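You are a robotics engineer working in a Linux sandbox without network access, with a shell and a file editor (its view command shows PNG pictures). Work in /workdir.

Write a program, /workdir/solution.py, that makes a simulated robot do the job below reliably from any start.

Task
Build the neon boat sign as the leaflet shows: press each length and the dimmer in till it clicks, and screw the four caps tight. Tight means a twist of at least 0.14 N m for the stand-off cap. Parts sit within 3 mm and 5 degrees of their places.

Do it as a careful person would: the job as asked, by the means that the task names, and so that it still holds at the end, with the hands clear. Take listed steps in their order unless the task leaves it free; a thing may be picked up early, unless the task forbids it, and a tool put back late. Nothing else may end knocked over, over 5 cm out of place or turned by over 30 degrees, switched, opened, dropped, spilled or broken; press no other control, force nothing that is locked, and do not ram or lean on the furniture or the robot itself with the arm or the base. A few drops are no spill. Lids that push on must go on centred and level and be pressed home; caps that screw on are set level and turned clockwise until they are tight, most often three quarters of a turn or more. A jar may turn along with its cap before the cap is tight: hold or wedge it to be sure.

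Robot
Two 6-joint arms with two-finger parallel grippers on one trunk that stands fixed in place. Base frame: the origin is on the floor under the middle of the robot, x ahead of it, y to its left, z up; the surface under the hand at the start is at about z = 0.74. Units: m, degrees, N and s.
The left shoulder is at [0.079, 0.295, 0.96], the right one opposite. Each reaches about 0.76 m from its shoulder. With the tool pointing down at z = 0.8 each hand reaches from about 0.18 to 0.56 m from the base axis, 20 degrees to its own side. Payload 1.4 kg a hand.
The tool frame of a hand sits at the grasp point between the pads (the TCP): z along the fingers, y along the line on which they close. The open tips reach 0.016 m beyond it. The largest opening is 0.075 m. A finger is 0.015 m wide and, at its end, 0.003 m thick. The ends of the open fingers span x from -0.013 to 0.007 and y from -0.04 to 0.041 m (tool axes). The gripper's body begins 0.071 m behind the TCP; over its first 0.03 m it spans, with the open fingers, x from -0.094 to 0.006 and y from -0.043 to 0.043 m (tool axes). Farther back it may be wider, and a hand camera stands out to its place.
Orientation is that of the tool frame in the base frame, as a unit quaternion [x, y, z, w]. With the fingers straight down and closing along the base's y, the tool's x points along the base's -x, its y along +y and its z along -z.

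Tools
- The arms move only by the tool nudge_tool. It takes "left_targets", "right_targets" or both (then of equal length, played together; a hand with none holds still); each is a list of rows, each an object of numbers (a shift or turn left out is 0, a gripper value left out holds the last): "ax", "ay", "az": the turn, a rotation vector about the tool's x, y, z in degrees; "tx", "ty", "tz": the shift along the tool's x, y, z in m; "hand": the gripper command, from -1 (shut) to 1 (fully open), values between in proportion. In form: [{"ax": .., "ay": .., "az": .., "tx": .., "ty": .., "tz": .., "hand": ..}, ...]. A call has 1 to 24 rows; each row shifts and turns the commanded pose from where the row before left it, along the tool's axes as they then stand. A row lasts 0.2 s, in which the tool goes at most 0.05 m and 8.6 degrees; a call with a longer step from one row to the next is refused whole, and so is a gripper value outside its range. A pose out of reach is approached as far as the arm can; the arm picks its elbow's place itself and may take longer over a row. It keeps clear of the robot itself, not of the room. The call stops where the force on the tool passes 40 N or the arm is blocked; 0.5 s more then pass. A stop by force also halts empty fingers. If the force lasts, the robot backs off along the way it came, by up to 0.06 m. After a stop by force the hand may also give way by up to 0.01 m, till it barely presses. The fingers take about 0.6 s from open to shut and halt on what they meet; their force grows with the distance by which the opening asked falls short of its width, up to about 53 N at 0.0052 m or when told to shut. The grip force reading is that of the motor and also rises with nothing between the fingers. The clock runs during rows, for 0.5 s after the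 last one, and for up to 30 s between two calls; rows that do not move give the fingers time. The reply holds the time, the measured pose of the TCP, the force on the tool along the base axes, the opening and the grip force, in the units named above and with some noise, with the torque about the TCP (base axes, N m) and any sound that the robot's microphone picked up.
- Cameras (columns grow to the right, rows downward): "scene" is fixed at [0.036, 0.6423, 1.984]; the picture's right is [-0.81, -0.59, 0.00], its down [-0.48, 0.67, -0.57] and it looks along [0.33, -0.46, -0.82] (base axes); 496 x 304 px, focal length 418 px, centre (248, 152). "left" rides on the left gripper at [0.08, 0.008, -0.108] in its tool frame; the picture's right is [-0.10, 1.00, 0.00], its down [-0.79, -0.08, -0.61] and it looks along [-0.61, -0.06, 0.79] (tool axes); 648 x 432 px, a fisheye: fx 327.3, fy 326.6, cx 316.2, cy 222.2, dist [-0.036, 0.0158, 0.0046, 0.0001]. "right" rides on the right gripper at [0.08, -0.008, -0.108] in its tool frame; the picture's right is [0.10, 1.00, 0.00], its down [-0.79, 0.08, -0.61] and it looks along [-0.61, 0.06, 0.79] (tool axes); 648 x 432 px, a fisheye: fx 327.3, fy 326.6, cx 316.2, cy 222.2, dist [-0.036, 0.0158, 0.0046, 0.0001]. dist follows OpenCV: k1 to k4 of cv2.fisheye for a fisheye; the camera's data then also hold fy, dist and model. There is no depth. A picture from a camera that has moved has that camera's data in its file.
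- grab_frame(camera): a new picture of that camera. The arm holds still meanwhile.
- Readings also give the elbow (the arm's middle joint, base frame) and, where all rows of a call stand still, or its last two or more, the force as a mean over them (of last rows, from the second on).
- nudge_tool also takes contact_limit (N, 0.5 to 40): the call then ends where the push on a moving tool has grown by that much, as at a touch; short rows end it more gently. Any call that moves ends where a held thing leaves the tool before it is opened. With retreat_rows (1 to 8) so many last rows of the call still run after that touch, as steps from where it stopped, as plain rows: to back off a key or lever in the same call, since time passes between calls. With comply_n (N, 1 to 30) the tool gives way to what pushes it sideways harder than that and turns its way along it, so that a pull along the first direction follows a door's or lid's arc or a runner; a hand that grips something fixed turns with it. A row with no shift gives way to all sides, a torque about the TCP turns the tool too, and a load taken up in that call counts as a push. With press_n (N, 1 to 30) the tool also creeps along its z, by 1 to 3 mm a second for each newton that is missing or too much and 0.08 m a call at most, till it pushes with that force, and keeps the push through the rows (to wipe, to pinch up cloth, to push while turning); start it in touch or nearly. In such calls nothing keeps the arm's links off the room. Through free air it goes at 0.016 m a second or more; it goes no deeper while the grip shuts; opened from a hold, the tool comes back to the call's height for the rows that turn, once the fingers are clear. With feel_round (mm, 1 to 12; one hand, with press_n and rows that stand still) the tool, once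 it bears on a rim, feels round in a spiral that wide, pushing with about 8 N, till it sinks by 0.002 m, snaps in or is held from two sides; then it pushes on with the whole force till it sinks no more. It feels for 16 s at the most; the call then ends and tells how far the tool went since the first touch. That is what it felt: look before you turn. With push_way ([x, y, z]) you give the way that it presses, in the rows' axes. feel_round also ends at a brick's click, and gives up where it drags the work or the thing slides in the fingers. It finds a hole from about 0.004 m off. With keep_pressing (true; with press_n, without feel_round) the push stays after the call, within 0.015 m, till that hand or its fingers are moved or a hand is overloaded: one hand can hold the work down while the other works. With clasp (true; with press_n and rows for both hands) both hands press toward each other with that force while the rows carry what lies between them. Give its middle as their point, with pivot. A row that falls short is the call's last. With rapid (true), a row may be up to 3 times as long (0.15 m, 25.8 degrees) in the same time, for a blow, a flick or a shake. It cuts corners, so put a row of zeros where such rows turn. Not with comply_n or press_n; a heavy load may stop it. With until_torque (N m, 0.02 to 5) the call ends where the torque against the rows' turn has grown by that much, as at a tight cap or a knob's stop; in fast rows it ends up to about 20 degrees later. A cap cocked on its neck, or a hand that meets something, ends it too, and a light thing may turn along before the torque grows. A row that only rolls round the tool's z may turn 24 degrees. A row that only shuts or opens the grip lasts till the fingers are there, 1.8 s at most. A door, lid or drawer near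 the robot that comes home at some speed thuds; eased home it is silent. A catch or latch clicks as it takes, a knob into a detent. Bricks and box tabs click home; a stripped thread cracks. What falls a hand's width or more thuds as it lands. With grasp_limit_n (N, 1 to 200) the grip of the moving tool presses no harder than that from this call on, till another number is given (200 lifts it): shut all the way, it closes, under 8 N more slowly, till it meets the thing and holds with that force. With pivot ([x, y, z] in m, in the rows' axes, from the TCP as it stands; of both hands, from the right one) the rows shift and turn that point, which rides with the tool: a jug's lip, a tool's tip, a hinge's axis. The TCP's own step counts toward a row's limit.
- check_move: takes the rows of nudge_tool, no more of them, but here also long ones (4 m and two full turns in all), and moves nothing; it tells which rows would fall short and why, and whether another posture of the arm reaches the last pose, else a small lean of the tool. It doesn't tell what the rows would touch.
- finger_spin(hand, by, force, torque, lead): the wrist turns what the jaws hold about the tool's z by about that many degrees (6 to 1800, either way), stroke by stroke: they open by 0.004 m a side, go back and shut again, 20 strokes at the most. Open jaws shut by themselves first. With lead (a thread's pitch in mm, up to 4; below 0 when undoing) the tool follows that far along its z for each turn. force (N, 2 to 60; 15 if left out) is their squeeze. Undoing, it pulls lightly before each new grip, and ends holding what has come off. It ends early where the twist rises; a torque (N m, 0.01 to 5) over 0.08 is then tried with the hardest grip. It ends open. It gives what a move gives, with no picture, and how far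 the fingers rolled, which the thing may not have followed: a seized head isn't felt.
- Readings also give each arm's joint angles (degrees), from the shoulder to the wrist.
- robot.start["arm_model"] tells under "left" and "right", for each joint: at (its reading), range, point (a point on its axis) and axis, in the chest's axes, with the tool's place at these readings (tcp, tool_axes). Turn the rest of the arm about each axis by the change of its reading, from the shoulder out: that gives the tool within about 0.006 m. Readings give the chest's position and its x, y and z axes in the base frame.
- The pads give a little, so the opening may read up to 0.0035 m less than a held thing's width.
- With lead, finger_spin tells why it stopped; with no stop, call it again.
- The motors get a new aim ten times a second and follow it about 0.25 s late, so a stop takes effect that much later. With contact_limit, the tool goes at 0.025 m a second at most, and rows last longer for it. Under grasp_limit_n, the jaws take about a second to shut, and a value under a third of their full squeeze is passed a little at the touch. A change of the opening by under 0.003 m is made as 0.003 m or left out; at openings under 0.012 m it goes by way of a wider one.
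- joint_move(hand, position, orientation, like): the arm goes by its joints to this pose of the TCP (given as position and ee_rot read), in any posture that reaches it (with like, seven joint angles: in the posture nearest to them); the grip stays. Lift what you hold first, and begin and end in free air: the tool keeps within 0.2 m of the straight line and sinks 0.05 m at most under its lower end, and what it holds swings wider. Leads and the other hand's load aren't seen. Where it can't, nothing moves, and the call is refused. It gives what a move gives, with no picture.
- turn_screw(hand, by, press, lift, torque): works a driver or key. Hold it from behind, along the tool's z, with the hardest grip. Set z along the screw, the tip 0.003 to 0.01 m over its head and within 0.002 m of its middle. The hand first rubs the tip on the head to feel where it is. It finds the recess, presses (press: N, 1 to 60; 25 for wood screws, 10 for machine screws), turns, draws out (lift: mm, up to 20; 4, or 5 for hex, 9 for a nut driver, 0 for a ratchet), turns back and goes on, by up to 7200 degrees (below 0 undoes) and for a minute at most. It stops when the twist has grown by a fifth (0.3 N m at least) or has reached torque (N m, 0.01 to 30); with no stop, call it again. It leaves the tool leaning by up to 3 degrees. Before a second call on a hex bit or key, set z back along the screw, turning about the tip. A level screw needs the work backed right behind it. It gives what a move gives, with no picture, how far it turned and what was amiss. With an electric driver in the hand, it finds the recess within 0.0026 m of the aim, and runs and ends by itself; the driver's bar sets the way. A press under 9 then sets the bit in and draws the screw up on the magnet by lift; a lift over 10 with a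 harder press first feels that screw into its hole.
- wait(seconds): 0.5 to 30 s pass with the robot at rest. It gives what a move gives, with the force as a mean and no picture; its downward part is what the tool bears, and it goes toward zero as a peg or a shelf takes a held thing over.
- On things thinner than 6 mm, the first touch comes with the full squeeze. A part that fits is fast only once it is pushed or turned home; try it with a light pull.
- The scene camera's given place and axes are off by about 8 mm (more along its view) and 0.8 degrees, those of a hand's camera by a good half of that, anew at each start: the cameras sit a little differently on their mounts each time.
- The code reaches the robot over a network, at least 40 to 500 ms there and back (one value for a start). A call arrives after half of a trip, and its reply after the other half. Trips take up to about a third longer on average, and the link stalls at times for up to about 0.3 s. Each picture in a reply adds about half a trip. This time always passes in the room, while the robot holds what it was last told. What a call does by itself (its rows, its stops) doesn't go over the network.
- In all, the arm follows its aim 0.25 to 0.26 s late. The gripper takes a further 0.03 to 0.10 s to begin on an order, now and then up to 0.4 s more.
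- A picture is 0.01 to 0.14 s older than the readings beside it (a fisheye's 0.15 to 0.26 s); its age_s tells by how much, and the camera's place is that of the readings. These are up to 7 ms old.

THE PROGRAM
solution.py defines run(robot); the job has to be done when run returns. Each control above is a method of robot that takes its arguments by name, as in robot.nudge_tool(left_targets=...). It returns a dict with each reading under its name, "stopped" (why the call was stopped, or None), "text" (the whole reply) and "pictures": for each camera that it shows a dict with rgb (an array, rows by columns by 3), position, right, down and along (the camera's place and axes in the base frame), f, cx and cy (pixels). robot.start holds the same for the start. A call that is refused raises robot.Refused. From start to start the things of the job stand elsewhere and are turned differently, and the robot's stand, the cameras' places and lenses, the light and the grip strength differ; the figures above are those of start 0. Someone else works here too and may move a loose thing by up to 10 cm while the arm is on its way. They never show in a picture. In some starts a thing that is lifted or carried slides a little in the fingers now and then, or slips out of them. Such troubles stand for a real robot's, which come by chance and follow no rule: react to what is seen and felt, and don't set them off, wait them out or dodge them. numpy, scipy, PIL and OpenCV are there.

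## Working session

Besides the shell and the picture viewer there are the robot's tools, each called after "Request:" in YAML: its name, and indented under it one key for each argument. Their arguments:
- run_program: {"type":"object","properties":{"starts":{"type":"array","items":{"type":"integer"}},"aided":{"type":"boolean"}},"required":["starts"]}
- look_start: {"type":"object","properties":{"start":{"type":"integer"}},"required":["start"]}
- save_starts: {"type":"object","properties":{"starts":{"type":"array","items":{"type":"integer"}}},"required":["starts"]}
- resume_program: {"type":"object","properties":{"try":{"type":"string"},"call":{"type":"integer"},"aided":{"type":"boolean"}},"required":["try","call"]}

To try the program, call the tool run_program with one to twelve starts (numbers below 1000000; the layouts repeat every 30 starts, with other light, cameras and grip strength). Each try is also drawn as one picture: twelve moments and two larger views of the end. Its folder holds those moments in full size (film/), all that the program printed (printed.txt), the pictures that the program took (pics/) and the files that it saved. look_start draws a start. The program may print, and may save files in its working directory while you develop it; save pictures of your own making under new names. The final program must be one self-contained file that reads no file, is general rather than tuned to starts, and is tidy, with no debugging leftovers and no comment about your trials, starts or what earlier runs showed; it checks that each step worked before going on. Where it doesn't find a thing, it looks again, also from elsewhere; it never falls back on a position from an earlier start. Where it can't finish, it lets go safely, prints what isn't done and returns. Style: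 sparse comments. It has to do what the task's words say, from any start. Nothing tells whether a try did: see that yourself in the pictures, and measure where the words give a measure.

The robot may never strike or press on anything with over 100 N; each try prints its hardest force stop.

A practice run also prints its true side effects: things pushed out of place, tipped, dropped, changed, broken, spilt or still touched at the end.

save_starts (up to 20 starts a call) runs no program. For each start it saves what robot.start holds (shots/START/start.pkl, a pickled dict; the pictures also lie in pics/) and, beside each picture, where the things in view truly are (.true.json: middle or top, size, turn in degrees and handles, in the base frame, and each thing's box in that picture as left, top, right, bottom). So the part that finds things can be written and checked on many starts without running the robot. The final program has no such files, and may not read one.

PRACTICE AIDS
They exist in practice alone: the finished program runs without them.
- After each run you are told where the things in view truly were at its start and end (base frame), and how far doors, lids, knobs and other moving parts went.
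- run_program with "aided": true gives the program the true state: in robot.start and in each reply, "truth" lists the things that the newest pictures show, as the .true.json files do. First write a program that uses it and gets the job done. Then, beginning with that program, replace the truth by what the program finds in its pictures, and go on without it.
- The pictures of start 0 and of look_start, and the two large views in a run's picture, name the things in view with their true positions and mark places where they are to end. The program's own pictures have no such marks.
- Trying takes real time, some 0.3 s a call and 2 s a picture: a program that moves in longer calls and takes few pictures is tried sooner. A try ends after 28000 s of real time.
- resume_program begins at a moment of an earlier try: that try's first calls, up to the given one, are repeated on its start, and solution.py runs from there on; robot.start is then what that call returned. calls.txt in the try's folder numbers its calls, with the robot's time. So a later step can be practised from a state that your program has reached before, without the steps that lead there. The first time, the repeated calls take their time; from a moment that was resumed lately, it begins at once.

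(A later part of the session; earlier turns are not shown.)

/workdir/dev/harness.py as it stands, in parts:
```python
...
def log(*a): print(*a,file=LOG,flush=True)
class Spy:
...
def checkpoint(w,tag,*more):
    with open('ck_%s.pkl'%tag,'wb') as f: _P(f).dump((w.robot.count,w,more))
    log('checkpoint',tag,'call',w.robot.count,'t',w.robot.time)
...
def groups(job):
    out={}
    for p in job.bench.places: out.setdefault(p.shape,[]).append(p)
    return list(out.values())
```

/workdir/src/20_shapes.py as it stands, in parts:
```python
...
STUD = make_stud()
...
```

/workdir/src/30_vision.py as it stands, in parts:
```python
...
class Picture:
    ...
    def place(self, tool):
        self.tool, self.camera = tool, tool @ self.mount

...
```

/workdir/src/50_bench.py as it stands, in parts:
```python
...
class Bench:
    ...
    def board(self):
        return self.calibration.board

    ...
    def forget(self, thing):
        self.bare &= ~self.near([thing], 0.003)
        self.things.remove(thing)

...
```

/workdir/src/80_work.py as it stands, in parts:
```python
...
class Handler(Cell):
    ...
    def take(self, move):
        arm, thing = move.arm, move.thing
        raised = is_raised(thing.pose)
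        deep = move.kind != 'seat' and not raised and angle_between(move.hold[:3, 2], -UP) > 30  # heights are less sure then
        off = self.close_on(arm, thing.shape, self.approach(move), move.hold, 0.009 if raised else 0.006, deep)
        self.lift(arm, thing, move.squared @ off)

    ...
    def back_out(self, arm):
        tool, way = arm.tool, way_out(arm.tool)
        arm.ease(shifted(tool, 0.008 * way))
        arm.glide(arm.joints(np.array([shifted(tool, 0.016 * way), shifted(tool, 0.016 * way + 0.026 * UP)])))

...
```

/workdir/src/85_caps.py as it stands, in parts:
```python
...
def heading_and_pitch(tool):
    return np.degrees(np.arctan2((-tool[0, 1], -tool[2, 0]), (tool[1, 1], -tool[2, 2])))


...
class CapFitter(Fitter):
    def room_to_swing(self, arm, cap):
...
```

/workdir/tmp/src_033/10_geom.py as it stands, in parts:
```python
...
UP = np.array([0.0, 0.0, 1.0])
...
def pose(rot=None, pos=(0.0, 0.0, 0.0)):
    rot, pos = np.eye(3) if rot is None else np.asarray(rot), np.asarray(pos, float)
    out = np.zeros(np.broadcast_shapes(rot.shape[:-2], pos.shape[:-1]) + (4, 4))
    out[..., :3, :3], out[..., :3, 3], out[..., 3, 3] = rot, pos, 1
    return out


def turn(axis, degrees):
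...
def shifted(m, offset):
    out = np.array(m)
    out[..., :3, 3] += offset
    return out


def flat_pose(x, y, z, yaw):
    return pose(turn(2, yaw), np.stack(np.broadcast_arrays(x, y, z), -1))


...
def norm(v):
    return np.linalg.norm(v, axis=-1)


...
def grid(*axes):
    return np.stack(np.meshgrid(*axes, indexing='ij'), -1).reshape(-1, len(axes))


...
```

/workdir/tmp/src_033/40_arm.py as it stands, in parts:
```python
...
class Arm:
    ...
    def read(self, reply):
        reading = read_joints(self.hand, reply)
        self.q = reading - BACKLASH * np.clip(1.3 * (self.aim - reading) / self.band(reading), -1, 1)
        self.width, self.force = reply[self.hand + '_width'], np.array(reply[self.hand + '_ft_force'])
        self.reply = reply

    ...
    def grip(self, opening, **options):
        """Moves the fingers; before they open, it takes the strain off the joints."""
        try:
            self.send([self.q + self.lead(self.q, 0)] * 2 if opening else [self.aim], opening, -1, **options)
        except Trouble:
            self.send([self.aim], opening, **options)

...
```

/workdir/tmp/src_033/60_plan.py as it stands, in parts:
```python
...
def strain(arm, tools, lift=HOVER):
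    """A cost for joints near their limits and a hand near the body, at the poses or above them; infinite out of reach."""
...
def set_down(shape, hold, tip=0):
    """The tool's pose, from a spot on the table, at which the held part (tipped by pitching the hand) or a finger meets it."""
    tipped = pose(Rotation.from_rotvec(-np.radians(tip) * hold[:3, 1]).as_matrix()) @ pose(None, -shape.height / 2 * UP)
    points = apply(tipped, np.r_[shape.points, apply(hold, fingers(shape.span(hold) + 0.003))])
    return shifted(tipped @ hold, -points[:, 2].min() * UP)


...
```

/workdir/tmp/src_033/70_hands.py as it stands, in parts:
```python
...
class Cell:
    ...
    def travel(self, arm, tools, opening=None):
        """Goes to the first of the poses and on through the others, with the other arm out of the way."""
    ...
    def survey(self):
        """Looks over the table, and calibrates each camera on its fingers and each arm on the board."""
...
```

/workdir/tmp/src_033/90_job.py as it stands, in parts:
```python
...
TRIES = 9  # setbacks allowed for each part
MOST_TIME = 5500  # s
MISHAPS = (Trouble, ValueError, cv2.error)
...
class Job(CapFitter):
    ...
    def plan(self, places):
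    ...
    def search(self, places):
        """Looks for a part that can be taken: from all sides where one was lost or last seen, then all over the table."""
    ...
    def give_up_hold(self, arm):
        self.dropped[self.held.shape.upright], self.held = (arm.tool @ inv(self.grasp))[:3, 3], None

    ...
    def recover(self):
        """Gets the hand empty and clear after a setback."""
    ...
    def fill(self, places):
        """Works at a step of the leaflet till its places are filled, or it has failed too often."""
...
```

```bash
cd /workdir; cat > dev/x16.py <<'E'
class Enough(Exception): pass
_adv=Job.advance
def advance(job,places):
    if job.robot.time>job.limit or open('log.txt').read().count('TROUBLE')>8: raise Enough
    checkpoint(job,'c%d'%job.robot.count)
    _adv(job,places)
Job.advance=advance
_hole=shows_hole;FORCE=[False]
def shows_hole(p,f): return FORCE[0] or _hole(p,f)
def stroke(job,arm,axis,degrees): log('ON STUD',job.robot.time);raise Enough
Job.stroke=stroke
_choices=Job.choices
def choices(job,places): return [(t,p) for t,p in _choices(job,places) if all(norm(t.pose[:2,3]-o)>.015 for o in job.others)]
Job.choices=choices
class Standing(Exception): pass
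_tip=Job.tip_down
def tip_down(job,arm,spot,pitch,resting):
    thing=job.held;_tip(job,arm,spot,pitch,resting);log('  TIPPED',resting.name,pitch,thing.pose[:2,3],'t',job.robot.time)
    if FORCE[0] and resting.name!='cap':
        job.back_out(arm);job.bench.forget(thing);job.dropped[thing.shape.upright]=thing.pose[:3,3];raise Standing
Job.tip_down=tip_down
def drop(job,place):
    move,_=job.plan([place]);arm=move.arm;job.take(move);heading,at=heading_and_pitch(job.grasp);tip=(48 if at<15 else -25)-at
    if job.mode==1: tool=shifted(job.room_to_swing(arm,place.shape)@pose(turn(2,-heading))@set_down(place.shape,job.grasp,tip),.05*UP)
    else:
        spots=job.bench.board@flat_pose(*grid((-.14,.14),(-.1,.1),(0.045,),np.arange(0,360,30)).T);tools=spots@set_down(place.shape,job.grasp,tip)
        tool=tools[(strain(arm,tools)+norm(tools[:,:3,3]-arm.tool[:3,3])).argmin()]
    job.travel(arm,[tool]);job.give_up_hold(arm);arm.grip(.05);log('DROPPED',tip,job.dropped[place.shape],job.robot.time)
@guarded
def run(robot):
    job_mode=int(robot.start['pictures']['scene']['rgb'].astype(int).sum())%3
    robot=Spy(robot);job=Job(robot);job.mode=job_mode;job.others=[];log('mode',job.mode)
    job.survey();job.limit=330
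    places=groups(job)[13];cap=places[0].shape
    if not job.choices(places): job.search(places[:1])
    thing=job.choices(places)[0][0]
    job.others=[t.pose[:2,3] for t in job.bench.things if t.shape.upright is cap and t is not thing];log('CAPS',thing.pose[:2,3],job.others)
    try:
        for _ in range(3):
            try:
                if job.mode: drop(job,places[0]);break
                FORCE[0]=True
                for t,_ in job.choices(places): t.shape=cap.upturned
                job.advance(places[:1])
            except Standing: log('STANDING');break
            except Trouble as t: log('TROUBLE',t);job.recover()
        FORCE[0]=False;job.fill(places)
    except Enough: pass
    log('END',robot.time)
E
sed -i 's/^MOST_TIME = 5500/MOST_TIME = 3600/' src/90_job.py
python3 dev/build.py dev/harness.py dev/x16.py; cat dev/build.py; sed -n 1,60p dev/mock.py
```

```text
2756 lines
import sys,glob
s='\n\n'.join(open(f).read().rstrip()+'\n' for f in sorted(glob.glob('/workdir/src/*.py')))
if not sys.argv[1:]: s=''.join(l for l in s.splitlines(True) if not l.rstrip().endswith('#dbg'))
for f in sys.argv[1:]: s+='\n\n'+open(f).read()
open('/workdir/solution.py','w').write(s);compile(s,'s','exec');print(len(s.splitlines()),'lines')
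# crude stand-in for the robot: play-operator joints, flat-shaded pictures, height-only contact.  usage: mock.py START [troubles]
import os,sys,time as _t
exec(open('/workdir/dev/plantest.py').read().split("if __name__")[0])
RGB=dict(red=(200,40,40),orange=(240,140,30),yellow=(235,220,60),green=(40,200,60),blue=(30,110,230),purple=(140,60,200),pink=(240,130,190),white=(230,230,230),grey=(130,130,132),steel=(150,150,152))
class Mock:
    class Refused(Exception): pass
    def __init__(s,start,trouble=0):
        s.start=pickle.load(open(f'/workdir/shots/{start%40}/start.pkl','rb'));s.t=0;s.rng=np.random.default_rng(start);s.trouble=trouble
        b,_=setup(start%40);s.board=b.board;s.things=b.things;s.places=b.places
        s.q={h:read_joints(h,s.start) for h in SIDE};s.aim={h:v.copy() for h,v in s.q.items()};s.w={h:.075 for h in SIDE};s.F={h:np.zeros(3) for h in SIDE}
        s.err={h:ERROR_MEAN+ERROR_SPREAD*s.rng.normal(size=18)*.6 for h in SIDE};s.held={};s.text='';s.fixed=[];s.rays={};s.stopped=None;s.turned={}
        s.tex=np.full((1080,1440,3),45,np.uint8)
        for p in s.places[:14]: cv2.polylines(s.tex,[np.int32((apply(p.seat,p.shape.line)[:,:2]+BOARD_HALF)*4000*16)],False,(150,150,150),11,cv2.LINE_AA,4)
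    def tool(s,h,q=None):
        q=s.q[h] if q is None else q;return true_tool(h,s.err[h],q+sag(h,q))
    def reply(s):
        r=dict(time_s=s.t,stopped=s.stopped,text=s.text,pictures={});s.text='';s.stopped=None
        for h,q in s.q.items():
            q=q+BACKLASH*np.clip(s.aim[h]-q,-1,1);side=SIDE[h];r[h+'_joint angles']=[-side*q[0],q[1],0,q[2]+90,q[3],side*q[4]+90,-side*q[5]]
            r[h+'_position']=forward(h,q)[:3,3];r[h+'_width']=s.w[h];r[h+'_ft_force']=s.F[h];r[h+'_moment']=[0,0,0];r[h+'_grip_force']=0
        return r
    def seat_of(s,t,frame):
        for p in s.places:
            if p.shape is t.shape:
                for a in p.shape.turns if t.shape.name!='cap' else [yaw_of(inv(s.board@p.seat)@frame)]:
                    f=s.board@p.seat@pose(turn(2,a))
                    if norm((apply(frame,t.shape.line)-apply(f,t.shape.line))[:,:2]).max()<.0028: return f
    def floor(s,pts): return np.where((abs(apply(inv(s.board),pts)[:,:2])-BOARD_HALF).max(1)<0,BOARD_Z,TABLE_Z)
    def gap(s,h,q):
        T=s.tool(h,q);pts=apply(T,fingers(s.w[h])[::3]);g=(pts[:,2]-s.floor(pts)).min();s.on=None
        for t in s.things:
            if t is s.held.get(h,[0])[0]:
                f=T@s.held[h][1];pts=apply(f,t.shape.points[::3]);fl=s.floor(pts);seat=s.seat_of(t,f)
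                if fl.max()>.75 and seat is not None: e=apply(f,t.shape.line)[:,2].mean()-BOARD_Z-.003
                else: e=(pts[:,2]-fl-.0085*(fl>.75)).min()
                if e<g: g=e;s.on=(t,seat)
            elif h not in s.held and t.pose[2,3]>.76:
                tip=apply(T,(0,s.w[h]/2+.001,.016))
                if norm((apply(t.pose,t.shape.line)-tip)[:,:2]).min()<.004: g=tip[2]-t.pose[2,3]-.015;s.on=(t,s.seat_of(t,t.pose))
        return g
    def go(s,h,aim):
        assert np.isfinite(aim).all(),'row out of reach'
        lag=(aim+s.aim[h])/2;s.aim[h]=aim;b=np.array([.5,.1+.15*abs(weight_torque(h,s.q[h])[1]),1.15,1.15,1.1,.85])+s.rng.normal(size=6)*.05;q=np.clip(s.q[h],lag-BIAS-b,lag-BIAS+b);s.F[h]=np.zeros(3)
        if not getattr(s,'free',0) and s.tool(h,q)[2,3]<.9 and s.gap(h,q)<-1e-5 and s.gap(h,q)<s.gap(h,s.q[h]):
            J=jacobian(h,s.q[h])[:3];tau=(s.q[h]-q)*STIFFNESS;s.F[h]=np.linalg.lstsq(J.T,tau,rcond=None)[0];F=s.F[h];lo,hi=s.q[h],q
            for _ in range(6):
                mid=(lo+hi)/2
                if s.gap(h,mid)<0: hi=mid
                else: lo=mid
            q=lo;s.gap(h,hi)
            if s.on and s.on[1] is not None and F[2]>20 and s.on[0] not in s.fixed and s.on[0].shape.name!='cap': s.fixed.append(s.on[0]);s.text+='heard: snap'
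        s.q[h]=q
        if h in s.held:
            t=s.held[h][0];t.pose=s.tool(h)@s.held[h][1]
            if t.pose[2,3]>.8 and s.rng.random()<.004*s.trouble: print('  [slips out]',t.shape.name,s.t);s.drop(h);s.w[h]=0
            elif t.pose[2,3]>.8 and s.rng.random()<.01*s.trouble: print('  [slides]',t.shape.name,s.t);s.held[h]=(t,twist(np.array([.003,0,.002,0,.1,0])*s.rng.normal(size=6))@s.held[h][1])
    def drop(s,h):
        t=s.held.pop(h)[0];seat=s.seat_of(t,t.pose)
        if seat is not None and t.pose[2,3]<BOARD_Z+.011: t.pose=seat;return
        f=t.pose@(np.eye(4) if t.shape is t.shape.upright else pose(turn(0,90),(0,.0075,.006)));up=t.shape.upright;z=s.floor(f[None,:3,3])[0];z+=.0085*(z>.75)
```

Request:
run_program:
  starts: [72,73,74,75,76,77,78,79,80,81,82,83]
  aided: true

```text
start 72: the program ran to its end; ended at 97 s after 61 calls; force stops 0; side effects: none; picture: runs/034_start72/film.png
truly, at the start (base frame, m): sign backboard middle [0.483, 0.054, 0.758], turned -93.0 degrees; neon wave middle [0.522, -0.346, 0.748], turned 80.0 degrees; neon wave middle [0.347, -0.353, 0.748], turned 172.0 degrees; neon hull middle [0.285, 0.309, 0.748], turned -86.0 degrees; neon deck line middle [0.294, 0.027, 0.746], turned -66.0 degrees; neon mast middle [0.373, 0.355, 0.748], turned 18.0 degrees; neon pennant middle [0.284, 0.156, 0.746], turned 128.0 degrees; neon mainsail middle [0.471, 0.354, 0.748], turned -171.0 degrees; neon jib middle [0.621, 0.32, 0.748], turned 4.0 degrees; neon sun middle [0.523, -0.214, 0.748], turned -71.0 degrees; neon horizon middle [0.679, -0.26, 0.746], turned 9.0 degrees; long neon gleam middle [0.29, 0.547, 0.746], turned 155.0 degrees; short neon gleam middle [0.635, 0.464, 0.746],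 turned -132.0 degrees; neon gull middle [0.378, -0.182, 0.748], turned -68.0 degrees; neon gull middle [0.616, -0.189, 0.748], turned 97.0 degrees; dimmer middle [0.469, 0.618, 0.75], turned -162.0 degrees
truly, at the end (base frame, m): sign backboard middle [0.483, 0.054, 0.758], turned -93.0 degrees; neon wave middle [0.522, -0.346, 0.748], turned 80.0 degrees; neon wave middle [0.347, -0.353, 0.748], turned 172.0 degrees; neon hull middle [0.285, 0.309, 0.748], turned -86.0 degrees; neon deck line middle [0.294, 0.027, 0.746], turned -66.0 degrees; neon mast middle [0.373, 0.355, 0.748], turned 18.0 degrees; neon pennant middle [0.284, 0.156, 0.746], turned 128.0 degrees; neon mainsail middle [0.471, 0.354, 0.748], turned -171.0 degrees; neon jib middle [0.621, 0.32, 0.748], turned 4.0 degrees; neon sun middle [0.523, -0.214, 0.748], turned -71.0 degrees; neon horizon middle [0.679, -0.26, 0.746], turned 9.0 degrees; long neon gleam middle [0.29, 0.547, 0.746], turned 155.0 degrees; short neon gleam middle [0.635, 0.464, 0.746], turned -132.0 degrees; neon gull middle [0.381, -0.18, 0.748], turned -66.0 degrees; neon gull middle [0.616, -0.189, 0.748], turned 97.0 degrees; dimmer middle [0.469, 0.618, 0.75], turned -162.0 degrees
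Traceback (most recent call last):
  File "solution.py", line 2694, in run
    try: f(robot)
         ~^^^^^^^
  File "solution.py", line 2748, in run
    if job.mode: drop(job,places[0]);break
                 ~~~~^^^^^^^^^^^^^^^
  File "solution.py", line 2730, in drop
    move,_=job.plan([place]);arm=move.arm;job.take(move);heading,at=heading_and_pitch(job.grasp);tip=(48 if at<15 else -25)-at
    ^^^^^^
TypeError: cannot unpack non-iterable NoneType object

start 73: the program ran to its end; ended at 195 s after 116 calls; force stops 0; side effects: ns cap0 is still touched; picture: runs/034_start73/film.png
truly, at the start (base frame, m): sign backboard middle [0.495, -0.05, 0.758], turned -90.0 degrees; neon wave middle [0.346, -0.316, 0.748], turned -95.0 degrees; neon wave middle [0.392, -0.362, 0.748], turned -91.0 degrees; neon hull middle [0.312, 0.249, 0.748], turned -116.0 degrees; neon deck line middle [0.465, 0.206, 0.748], turned -121.0 degrees; neon mast middle [0.406, 0.226, 0.748], turned -3.0 degrees; neon pennant middle [0.383, 0.398, 0.746], turned 30.0 degrees; neon mainsail middle [0.585, 0.186, 0.748], turned -94.0 degrees; neon jib middle [0.5, 0.412, 0.748], turned 161.0 degrees; neon sun middle [0.635, -0.372, 0.748], turned 177.0 degrees; neon horizon middle [0.441, -0.337, 0.748], turned -82.0 degrees; long neon gleam middle [0.678, 0.344, 0.746], turned -168.0 degrees; short neon gleam middle [0.319, 0.101, 0.746], turned -140.0 degrees; neon gull middle [0.608, -0.274, 0.748], turned -9.0 degrees; neon gull middle [0.531, -0.418, 0.748], turned 129.0 degrees; dimmer middle [0.554, 0.267, 0.75], turned 46.0 degrees
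truly, at the end (base frame, m): sign backboard middle [0.495, -0.05, 0.758], turned -90.0 degrees; neon wave middle [0.346, -0.316, 0.748], turned -95.0 degrees; neon wave middle [0.392, -0.362, 0.748], turned -91.0 degrees; neon hull middle [0.312, 0.249, 0.748], turned -116.0 degrees; neon deck line middle [0.465, 0.206, 0.748], turned -121.0 degrees; neon mast middle [0.406, 0.226, 0.748], turned -3.0 degrees; neon pennant middle [0.383, 0.398, 0.746], turned 30.0 degrees; neon mainsail middle [0.585, 0.186, 0.748], turned -94.0 degrees; neon sun middle [0.635, -0.372, 0.748], turned 177.0 degrees; neon horizon middle [0.441, -0.337, 0.748], turned -82.0 degrees; long neon gleam middle [0.678, 0.344, 0.746], turned -168.0 degrees; short neon gleam middle [0.319, 0.101, 0.746], turned -140.0 degrees; neon gull middle [0.608, -0.274, 0.748], turned -9.0 degrees; neon gull middle [0.531, -0.418, 0.748], turned 129.0 degrees; dimmer middle [0.554, 0.267, 0.75], turned 46.0 degrees; stand-off cap middle [0.38, 0.11, 0.778], turned 164.0 degrees

start 74: the program ran to its end; ended at 206 s after 134 calls; force stops 0; side effects: ns cap3 is still touched; picture: runs/034_start74/film.png
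truly, at the start (base frame, m): sign backboard middle [0.421, -0.094, 0.758], turned -85.0 degrees; neon wave middle [0.215, -0.308, 0.748], turned -91.0 degrees; neon wave middle [0.293, -0.416, 0.748], turned -88.0 degrees; neon hull middle [0.258, 0.201, 0.748], turned -88.0 degrees; neon deck line middle [0.342, 0.455, 0.746], turned 161.0 degrees; neon mast middle [0.306, 0.189, 0.748], turned 2.0 degrees; neon pennant middle [0.394, 0.322, 0.746], turned 179.0 degrees; neon mainsail middle [0.448, 0.194, 0.748], turned 112.0 degrees; neon jib middle [0.603, 0.17, 0.748], turned -138.0 degrees; neon sun middle [0.397, -0.575, 0.748], turned 6.0 degrees; neon horizon middle [0.368, -0.462, 0.746], turned -135.0 degrees; long neon gleam middle [0.218, 0.429, 0.746], turned 150.0 degrees; short neon gleam middle [0.351, 0.211, 0.746], turned -130.0 degrees; neon gull middle [0.23, -0.618, 0.748], turned 124.0 degrees; neon gull middle [0.226, -0.453, 0.748], turned 73.0 degrees; dimmer middle [0.327, 0.325, 0.75], turned 48.0 degrees
truly, at the end (base frame, m): sign backboard middle [0.421, -0.094, 0.758], turned -86.0 degrees; neon wave middle [0.215, -0.308, 0.748], turned -91.0 degrees; neon wave middle [0.293, -0.416, 0.748], turned -88.0 degrees; neon hull middle [0.258, 0.201, 0.748], turned -88.0 degrees; neon deck line middle [0.342, 0.455, 0.746], turned 161.0 degrees; neon mast middle [0.306, 0.189, 0.748], turned 2.0 degrees; neon pennant middle [0.394, 0.322, 0.746], turned 179.0 degrees; neon mainsail middle [0.448, 0.194, 0.748], turned 112.0 degrees; neon jib middle [0.603, 0.17, 0.748], turned -138.0 degrees; neon sun middle [0.397, -0.575, 0.748], turned 6.0 degrees; neon horizon middle [0.368, -0.462, 0.746], turned -135.0 degrees; long neon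 gleam middle [0.218, 0.429, 0.746], turned 150.0 degrees; short neon gleam middle [0.351, 0.211, 0.746], turned -130.0 degrees; neon gull middle [0.23, -0.618, 0.748], turned 124.0 degrees; neon gull middle [0.226, -0.453, 0.748], turned 73.0 degrees; dimmer middle [0.327, 0.325, 0.75], turned 48.0 degrees

start 75: the program ran to its end; ended at 199 s after 128 calls; force stops 0; side effects: ns cap1 is still touched; picture: runs/034_start75/film.png
truly, at the start (base frame, m): sign backboard middle [0.405, -0.141, 0.758], turned -87.0 degrees; neon wave middle [0.308, -0.409, 0.748], turned 89.0 degrees; neon wave middle [0.632, -0.465, 0.748], turned -116.0 degrees; neon hull middle [0.272, 0.189, 0.748], turned -88.0 degrees; neon deck line middle [0.382, 0.147, 0.748], turned -83.0 degrees; neon mast middle [0.317, 0.157, 0.748], turned 1.0 degrees; neon pennant middle [0.476, 0.275, 0.746], turned 139.0 degrees; neon mainsail middle [0.527, 0.103, 0.748], turned -90.0 degrees; neon jib middle [0.695, 0.261, 0.748], turned -66.0 degrees; neon sun middle [0.738, -0.537, 0.748], turned -104.0 degrees; neon horizon middle [0.514, -0.605, 0.746], turned -162.0 degrees; long neon gleam middle [0.484, 0.185, 0.746], turned 170.0 degrees; short neon gleam middle [0.407, 0.375, 0.746], turned -127.0 degrees; neon gull middle [0.37, -0.681, 0.748], turned -108.0 degrees; neon gull middle [0.365, -0.602, 0.748], turned 59.0 degrees; dimmer middle [0.633, 0.115, 0.75], turned 6.0 degrees
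truly, at the end (base frame, m): sign backboard middle [0.405, -0.141, 0.758], turned -87.0 degrees; neon wave middle [0.308, -0.409, 0.748], turned 89.0 degrees; neon wave middle [0.632, -0.465, 0.748], turned -116.0 degrees; neon hull middle [0.272, 0.189, 0.748], turned -88.0 degrees; neon deck line middle [0.382, 0.147, 0.748], turned -83.0 degrees; neon mast middle [0.317, 0.157, 0.748], turned 1.0 degrees; neon pennant middle [0.476, 0.275, 0.746], turned 139.0 degrees; neon mainsail middle [0.527, 0.103, 0.748], turned -90.0 degrees; neon jib middle [0.695, 0.261, 0.748], turned -66.0 degrees; neon sun middle [0.738, -0.537, 0.748], turned -104.0 degrees; neon horizon middle [0.514, -0.605, 0.746], turned -162.0 degrees; long neon gleam middle [0.484, 0.185, 0.746], turned 170.0 degrees; short neon gleam middle [0.407, 0.375, 0.746], turned -127.0 degrees; dimmer middle [0.633, 0.115, 0.75], turned 6.0 degrees; stand-off cap middle [0.299, -0.308, 0.778], turned -12.0 degrees; stand-off cap middle [0.38, -0.479, 0.746], turned -167.0 degrees

start 76: the program ran to its end; ended at 363 s after 173 calls; force stops 0; side effects: none; picture: runs/034_start76/film.png
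truly, at the start (base frame, m): sign backboard middle [0.507, -0.169, 0.758], turned -83.0 degrees; neon wave middle [0.308, -0.404, 0.748], turned 79.0 degrees; neon wave middle [0.564, -0.489, 0.748], turned 90.0 degrees; neon hull middle [0.352, 0.136, 0.748], turned -88.0 degrees; neon deck line middle [0.477, 0.147, 0.748], turned -84.0 degrees; neon mast middle [0.537, 0.38, 0.746], turned 80.0 degrees; neon pennant middle [0.424, 0.062, 0.746], turned -33.0 degrees; neon mainsail middle [0.571, 0.101, 0.748], turned -65.0 degrees; neon jib middle [0.539, 0.26, 0.748], turned 101.0 degrees; neon sun middle [0.473, -0.705, 0.748], turned 47.0 degrees; neon horizon middle [0.438, -0.525, 0.746], turned 102.0 degrees; long neon gleam middle [0.72, 0.138, 0.746], turned -23.0 degrees; short neon gleam middle [0.337, 0.262, 0.746], turned -3.0 degrees; neon gull middle [0.657, -0.504, 0.748], turned -46.0 degrees; neon gull middle [0.628, -0.648, 0.748], turned -35.0 degrees; dimmer middle [0.432, 0.262, 0.75], turned 131.0 degrees
truly, at the end (base frame, m): sign backboard middle [0.507, -0.169, 0.758], turned -83.0 degrees; neon wave middle [0.308, -0.404, 0.748], turned 79.0 degrees; neon wave middle [0.564, -0.489, 0.748], turned 90.0 degrees; neon hull middle [0.352, 0.136, 0.748], turned -88.0 degrees; neon deck line middle [0.477, 0.147, 0.748], turned -84.0 degrees; neon mast middle [0.537, 0.38, 0.746], turned 80.0 degrees; neon pennant middle [0.424, 0.062, 0.746], turned -33.0 degrees; neon mainsail middle [0.571, 0.101, 0.748], turned -65.0 degrees; neon jib middle [0.539, 0.26, 0.748], turned 101.0 degrees; neon horizon middle [0.438, -0.525, 0.746], turned 102.0 degrees; long neon gleam middle [0.72, 0.138, 0.746], turned -23.0 degrees; short neon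 gleam middle [0.337, 0.262, 0.746], turned -3.0 degrees; neon gull middle [0.657, -0.504, 0.748], turned -46.0 degrees; neon gull middle [0.628, -0.648, 0.748], turned -35.0 degrees; dimmer middle [0.432, 0.262, 0.75], turned 131.0 degrees; stand-off cap middle [0.669, -0.412, 0.753], turned 89.0 degrees

start 77: the program ran to its end; ended at 198 s after 123 calls; force stops 0; side effects: ns cap1 is still touched; picture: runs/034_start77/film.png
truly, at the start (base frame, m): sign backboard middle [0.509, -0.038, 0.758], turned -89.0 degrees; neon wave middle [0.318, -0.305, 0.748], turned -90.0 degrees; neon wave middle [0.382, -0.335, 0.748], turned -79.0 degrees; neon hull middle [0.339, 0.254, 0.748], turned -91.0 degrees; neon deck line middle [0.712, 0.185, 0.746], turned -117.0 degrees; neon mast middle [0.404, 0.28, 0.748], turned 19.0 degrees; neon pennant middle [0.396, 0.419, 0.746], turned 157.0 degrees; neon mainsail middle [0.543, 0.219, 0.748], turned -12.0 degrees; neon jib middle [0.589, 0.43, 0.748], turned 94.0 degrees; neon sun middle [0.615, -0.337, 0.748], turned -56.0 degrees; neon horizon middle [0.707, -0.461, 0.746], turned 121.0 degrees; long neon gleam middle [0.461, 0.437, 0.746], turned -60.0 degrees; short neon gleam middle [0.539, 0.355, 0.746], turned 49.0 degrees; neon gull middle [0.418, -0.557, 0.748], turned -135.0 degrees; neon gull middle [0.474, -0.428, 0.748], turned 61.0 degrees; dimmer middle [0.481, 0.335, 0.75], turned -176.0 degrees
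truly, at the end (base frame, m): sign backboard middle [0.509, -0.038, 0.758], turned -89.0 degrees; neon wave middle [0.318, -0.305, 0.748], turned -90.0 degrees; neon wave middle [0.382, -0.335, 0.748], turned -79.0 degrees; neon hull middle [0.339, 0.254, 0.748], turned -91.0 degrees; neon deck line middle [0.712, 0.185, 0.746], turned -117.0 degrees; neon mainsail middle [0.543, 0.219, 0.748], turned -12.0 degrees; neon jib middle [0.589, 0.43, 0.748], turned 94.0 degrees; neon sun middle [0.615, -0.337, 0.748], turned -56.0 degrees; neon horizon middle [0.707, -0.461, 0.746], turned 121.0 degrees; long neon gleam middle [0.461, 0.437, 0.746], turned -60.0 degrees; neon gull middle [0.418, -0.557, 0.748], turned -135.0 degrees; neon gull middle [0.474, -0.428, 0.748], turned 61.0 degrees; dimmer middle [0.481, 0.335, 0.75], turned -176.0 degrees; stand-off cap middle [0.519, -0.266, 0.746], turned -162.0 degrees; stand-off cap middle [0.396, -0.2, 0.778], turned -39.0 degrees; stand-off cap middle [0.575, -0.464, 0.746], turned -149.0 degrees

start 78: the program ran to its end; ended at 299 s after 189 calls; force stops 0; side effects: ns cap1 is still touched; picture: runs/034_start78/film.png
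truly, at the start (base frame, m): sign backboard middle [0.37, -0.05, 0.758], turned -90.0 degrees; neon wave middle [0.291, -0.294, 0.748], turned 170.0 degrees; neon wave middle [0.566, -0.482, 0.748], turned -46.0 degrees; neon hull middle [0.258, 0.241, 0.748], turned -77.0 degrees; neon deck line middle [0.252, 0.438, 0.746], turned 80.0 degrees; neon mast middle [0.35, 0.231, 0.746], turned -15.0 degrees; neon pennant middle [0.527, 0.333, 0.746], turned 127.0 degrees; neon mainsail middle [0.479, 0.203, 0.748], turned -83.0 degrees; neon jib middle [0.454, 0.318, 0.748], turned 179.0 degrees; neon sun middle [0.464, -0.302, 0.748], turned 131.0 degrees; neon horizon middle [0.561, -0.262, 0.746], turned -97.0 degrees; long neon gleam middle [0.637, 0.384, 0.746], turned 125.0 degrees; short neon gleam middle [0.369, 0.372, 0.746], turned -44.0 degrees; neon gull middle [0.395, -0.468, 0.748], turned -104.0 degrees; neon gull middle [0.355, -0.364, 0.748], turned 22.0 degrees; dimmer middle [0.326, 0.459, 0.75], turned 39.0 degrees
truly, at the end (base frame, m): sign backboard middle [0.369, -0.05, 0.758], turned -90.0 degrees; neon wave middle [0.291, -0.294, 0.748], turned 170.0 degrees; neon wave middle [0.566, -0.482, 0.748], turned -46.0 degrees; neon hull middle [0.258, 0.241, 0.748], turned -77.0 degrees; neon deck line middle [0.252, 0.438, 0.746], turned 80.0 degrees; neon mast middle [0.35, 0.231, 0.746], turned -15.0 degrees; neon pennant middle [0.527, 0.333, 0.746], turned 127.0 degrees; neon mainsail middle [0.479, 0.203, 0.748], turned -83.0 degrees; neon jib middle [0.454, 0.318, 0.748], turned 179.0 degrees; neon sun middle [0.464, -0.302, 0.748], turned 131.0 degrees; neon horizon middle [0.561, -0.262, 0.746], turned -97.0 degrees; long neon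 gleam middle [0.637, 0.384, 0.746], turned 125.0 degrees; short neon gleam middle [0.369, 0.372, 0.746], turned -44.0 degrees; neon gull middle [0.395, -0.468, 0.748], turned -104.0 degrees; neon gull middle [0.355, -0.364, 0.748], turned 22.0 degrees; dimmer middle [0.326, 0.459, 0.75], turned 39.0 degrees

start 79: the program ran to its end; ended at 276 s after 149 calls; force stops 0; side effects: ns cap0 is still touched; picture: runs/034_start79/film.png
truly, at the start (base frame, m): sign backboard middle [0.485, -0.16, 0.758], turned -88.0 degrees; neon wave middle [0.326, -0.42, 0.748], turned -113.0 degrees; neon wave middle [0.395, -0.452, 0.748], turned -94.0 degrees; neon hull middle [0.339, 0.17, 0.748], turned -77.0 degrees; neon deck line middle [0.446, 0.248, 0.746], turned 170.0 degrees; neon mast middle [0.411, 0.142, 0.748], turned 10.0 degrees; neon pennant middle [0.415, 0.33, 0.746], turned 150.0 degrees; neon mainsail middle [0.505, 0.09, 0.748], turned -76.0 degrees; neon jib middle [0.586, 0.397, 0.748], turned -34.0 degrees; neon sun middle [0.476, -0.457, 0.748], turned -121.0 degrees; neon horizon middle [0.744, -0.476, 0.746], turned -139.0 degrees; long neon gleam middle [0.546, 0.245, 0.746], turned 101.0 degrees; short neon gleam middle [0.34, 0.348, 0.746], turned -56.0 degrees; neon gull middle [0.541, -0.624, 0.748], turned 104.0 degrees; neon gull middle [0.367, -0.558, 0.748], turned 89.0 degrees; dimmer middle [0.607, 0.291, 0.75], turned -87.0 degrees
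truly, at the end (base frame, m): sign backboard middle [0.485, -0.16, 0.758], turned -88.0 degrees; neon wave middle [0.326, -0.42, 0.748], turned -113.0 degrees; neon wave middle [0.395, -0.452, 0.748], turned -94.0 degrees; neon hull middle [0.339, 0.17, 0.748], turned -77.0 degrees; neon deck line middle [0.446, 0.248, 0.746], turned 170.0 degrees; neon mast middle [0.411, 0.142, 0.748], turned 10.0 degrees; neon pennant middle [0.415, 0.33, 0.746], turned 150.0 degrees; neon mainsail middle [0.505, 0.09, 0.748], turned -76.0 degrees; neon jib middle [0.586, 0.397, 0.748], turned -34.0 degrees; neon sun middle [0.493, -0.527, 0.748], turned -121.0 degrees; neon horizon middle [0.744, -0.476, 0.746], turned -139.0 degrees; long neon gleam middle [0.546, 0.245, 0.746], turned 101.0 degrees; short neon gleam middle [0.34, 0.348, 0.746], turned -56.0 degrees; neon gull middle [0.541, -0.624, 0.748], turned 104.0 degrees; neon gull middle [0.367, -0.558, 0.748], turned 89.0 degrees; dimmer middle [0.607, 0.291, 0.75], turned -87.0 degrees

start 80: the program ran to its end; ended at 174 s after 112 calls; force stops 0; side effects: ns cap0 is still touched; picture: runs/034_start80/film.png
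truly, at the start (base frame, m): sign backboard middle [0.405, -0.137, 0.758], turned 85.0 degrees; neon wave middle [0.356, -0.429, 0.748], turned -5.0 degrees; neon wave middle [0.315, -0.537, 0.748], turned -101.0 degrees; neon hull middle [0.407, 0.436, 0.748], turned -11.0 degrees; neon deck line middle [0.351, 0.369, 0.746], turned 171.0 degrees; neon mast middle [0.291, 0.144, 0.746], turned 165.0 degrees; neon pennant middle [0.6, 0.239, 0.746], turned 15.0 degrees; neon mainsail middle [0.592, 0.134, 0.748], turned -61.0 degrees; neon jib middle [0.409, 0.271, 0.748], turned -90.0 degrees; neon sun middle [0.757, -0.347, 0.748], turned 164.0 degrees; neon horizon middle [0.306, -0.367, 0.746], turned -5.0 degrees; long neon gleam middle [0.409, 0.185, 0.746], turned 72.0 degrees; short neon gleam middle [0.317, 0.301, 0.746], turned 0.0 degrees; neon gull middle [0.465, -0.626, 0.748], turned 50.0 degrees; neon gull middle [0.489, -0.503, 0.748], turned 9.0 degrees; dimmer middle [0.567, 0.326, 0.75], turned -24.0 degrees
truly, at the end (base frame, m): sign backboard middle [0.405, -0.138, 0.758], turned 85.0 degrees; neon wave middle [0.356, -0.429, 0.748], turned -5.0 degrees; neon hull middle [0.407, 0.436, 0.748], turned -11.0 degrees; neon deck line middle [0.351, 0.369, 0.746], turned 171.0 degrees; neon mast middle [0.291, 0.144, 0.746], turned 165.0 degrees; neon pennant middle [0.6, 0.239, 0.746], turned 15.0 degrees; neon mainsail middle [0.592, 0.134, 0.748], turned -61.0 degrees; neon jib middle [0.409, 0.271, 0.748], turned -90.0 degrees; neon sun middle [0.757, -0.347, 0.748], turned 164.0 degrees; neon horizon middle [0.306, -0.367, 0.746], turned -5.0 degrees; long neon gleam middle [0.409, 0.185, 0.746], turned 72.0 degrees; short neon gleam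 middle [0.317, 0.301, 0.746], turned 0.0 degrees; neon gull middle [0.465, -0.626, 0.748], turned 50.0 degrees; neon gull middle [0.489, -0.503, 0.748], turned 9.0 degrees; dimmer middle [0.567, 0.326, 0.75], turned -24.0 degrees; stand-off cap middle [0.505, -0.307, 0.778], turned -155.0 degrees

start 81: the program ran to its end; ended at 279 s after 162 calls; force stops 0; side effects: ns cap2 is still touched; picture: runs/034_start81/film.png
truly, at the start (base frame, m): sign backboard middle [0.395, 0.1, 0.758], turned -90.0 degrees; neon wave middle [0.27, -0.2, 0.748], turned -126.0 degrees; neon wave middle [0.549, -0.4, 0.748], turned 23.0 degrees; neon hull middle [0.231, 0.406, 0.748], turned -83.0 degrees; neon deck line middle [0.576, 0.086, 0.746], turned 82.0 degrees; neon mast middle [0.33, 0.444, 0.748], turned -3.0 degrees; neon pennant middle [0.372, 0.48, 0.746], turned -55.0 degrees; neon mainsail middle [0.451, 0.349, 0.748], turned -103.0 degrees; neon jib middle [0.587, 0.358, 0.748], turned -53.0 degrees; neon sun middle [0.538, -0.249, 0.748], turned 178.0 degrees; neon horizon middle [0.416, -0.411, 0.746], turned -47.0 degrees; long neon gleam middle [0.45, 0.49, 0.746], turned 135.0 degrees; short neon gleam middle [0.313, 0.335, 0.746], turned 49.0 degrees; neon gull middle [0.447, -0.29, 0.748], turned -52.0 degrees; neon gull middle [0.211, -0.063, 0.748], turned 148.0 degrees; dimmer middle [0.316, 0.574, 0.75], turned -135.0 degrees
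truly, at the end (base frame, m): sign backboard middle [0.395, 0.1, 0.758], turned -90.0 degrees; neon wave middle [0.27, -0.2, 0.748], turned -126.0 degrees; neon wave middle [0.549, -0.4, 0.748], turned 23.0 degrees; neon hull middle [0.231, 0.406, 0.748], turned -83.0 degrees; neon deck line middle [0.572, 0.086, 0.746], turned 86.0 degrees; neon mast middle [0.33, 0.444, 0.748], turned -3.0 degrees; neon pennant middle [0.372, 0.48, 0.746], turned -55.0 degrees; neon mainsail middle [0.496, 0.392, 0.748], turned -98.0 degrees; neon jib middle [0.587, 0.358, 0.748], turned -53.0 degrees; neon sun middle [0.538, -0.249, 0.748], turned 178.0 degrees; neon horizon middle [0.416, -0.411, 0.746], turned -47.0 degrees; long neon gleam middle [0.45, 0.49, 0.746], turned 135.0 degrees; short neon gleam middle [0.313, 0.335, 0.746], turned 49.0 degrees; neon gull middle [0.447, -0.29, 0.748], turned -52.0 degrees; dimmer middle [0.316, 0.574, 0.75], turned -135.0 degrees; stand-off cap middle [0.602, -0.318, 0.746], turned 55.0 degrees

start 82: the program ran to its end; ended at 255 s after 155 calls; force stops 0; side effects: ns cap1 is still touched; picture: runs/034_start82/film.png
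truly, at the start (base frame, m): sign backboard middle [0.514, -0.169, 0.758], turned -91.0 degrees; neon wave middle [0.328, -0.461, 0.748], turned -101.0 degrees; neon wave middle [0.607, -0.603, 0.748], turned -81.0 degrees; neon hull middle [0.394, 0.185, 0.748], turned -100.0 degrees; neon deck line middle [0.46, 0.113, 0.748], turned -83.0 degrees; neon mast middle [0.462, 0.332, 0.746], turned -173.0 degrees; neon pennant middle [0.739, 0.147, 0.746], turned -131.0 degrees; neon mainsail middle [0.544, 0.122, 0.748], turned -90.0 degrees; neon jib middle [0.649, 0.333, 0.748], turned 179.0 degrees; neon sun middle [0.451, -0.454, 0.748], turned -120.0 degrees; neon horizon middle [0.686, -0.481, 0.746], turned -5.0 degrees; long neon gleam middle [0.657, 0.156, 0.746], turned 4.0 degrees; short neon gleam middle [0.401, 0.325, 0.746], turned 74.0 degrees; neon gull middle [0.421, -0.712, 0.748], turned -137.0 degrees; neon gull middle [0.402, -0.555, 0.748], turned 2.0 degrees; dimmer middle [0.555, 0.263, 0.75], turned 32.0 degrees
truly, at the end (base frame, m): sign backboard middle [0.514, -0.169, 0.758], turned -91.0 degrees; neon wave middle [0.328, -0.461, 0.748], turned -101.0 degrees; neon wave middle [0.607, -0.603, 0.748], turned -81.0 degrees; neon hull middle [0.394, 0.185, 0.748], turned -100.0 degrees; neon deck line middle [0.46, 0.113, 0.748], turned -83.0 degrees; neon mast middle [0.462, 0.332, 0.746], turned -173.0 degrees; neon pennant middle [0.739, 0.147, 0.746], turned -131.0 degrees; neon mainsail middle [0.544, 0.122, 0.748], turned -90.0 degrees; neon jib middle [0.649, 0.333, 0.748], turned 179.0 degrees; neon sun middle [0.451, -0.454, 0.748], turned -120.0 degrees; neon horizon middle [0.686, -0.481, 0.746], turned -5.0 degrees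; long neon gleam middle [0.657, 0.156, 0.746], turned 4.0 degrees; short neon gleam middle [0.401, 0.325, 0.746], turned 74.0 degrees; neon gull middle [0.421, -0.712, 0.748], turned -137.0 degrees; neon gull middle [0.402, -0.555, 0.748], turned 2.0 degrees; dimmer middle [0.555, 0.263, 0.75], turned 32.0 degrees

start 83: the program ran to its end; ended at 249 s after 163 calls; force stops 0; side effects: ns cap3 is still touched; picture: runs/034_start83/film.png
truly, at the start (base frame, m): sign backboard middle [0.396, -0.002, 0.758], turned -91.0 degrees; neon wave middle [0.216, -0.169, 0.748], turned -93.0 degrees; neon wave middle [0.311, -0.291, 0.748], turned -88.0 degrees; neon hull middle [0.299, 0.319, 0.748], turned -88.0 degrees; neon deck line middle [0.348, 0.293, 0.748], turned -90.0 degrees; neon mast middle [0.529, 0.4, 0.746], turned -3.0 degrees; neon pennant middle [0.236, 0.258, 0.746], turned -175.0 degrees; neon mainsail middle [0.442, 0.299, 0.748], turned -95.0 degrees; neon jib middle [0.241, 0.501, 0.748], turned -12.0 degrees; neon sun middle [0.257, -0.536, 0.748], turned 62.0 degrees; neon horizon middle [0.545, -0.332, 0.746], turned -39.0 degrees; long neon gleam middle [0.45, 0.419, 0.746], turned -63.0 degrees; short neon gleam middle [0.552, 0.527, 0.746], turned 19.0 degrees; neon gull middle [0.216, -0.409, 0.748], turned 159.0 degrees; neon gull middle [0.42, -0.296, 0.748], turned 33.0 degrees; dimmer middle [0.232, 0.392, 0.75], turned -167.0 degrees
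truly, at the end (base frame, m): sign backboard middle [0.396, -0.002, 0.758], turned -91.0 degrees; neon wave middle [0.216, -0.169, 0.748], turned -93.0 degrees; neon wave middle [0.311, -0.291, 0.748], turned -88.0 degrees; neon hull middle [0.299, 0.319, 0.748], turned -88.0 degrees; neon deck line middle [0.348, 0.293, 0.748], turned -90.0 degrees; neon mast middle [0.529, 0.4, 0.746], turned -3.0 degrees; neon pennant middle [0.236, 0.258, 0.746], turned -175.0 degrees; neon mainsail middle [0.442, 0.299, 0.748], turned -95.0 degrees; neon jib middle [0.241, 0.501, 0.748], turned -12.0 degrees; neon sun middle [0.257, -0.536, 0.748], turned 62.0 degrees; neon horizon middle [0.545, -0.332, 0.746], turned -39.0 degrees; long neon gleam middle [0.45, 0.419, 0.746], turned -63.0 degrees; short neon gleam middle [0.552, 0.527, 0.746], turned 19.0 degrees; neon gull middle [0.216, -0.409, 0.748], turned 159.0 degrees; neon gull middle [0.42, -0.296, 0.748], turned 33.0 degrees; dimmer middle [0.232, 0.392, 0.75], turned -167.0 degrees
```

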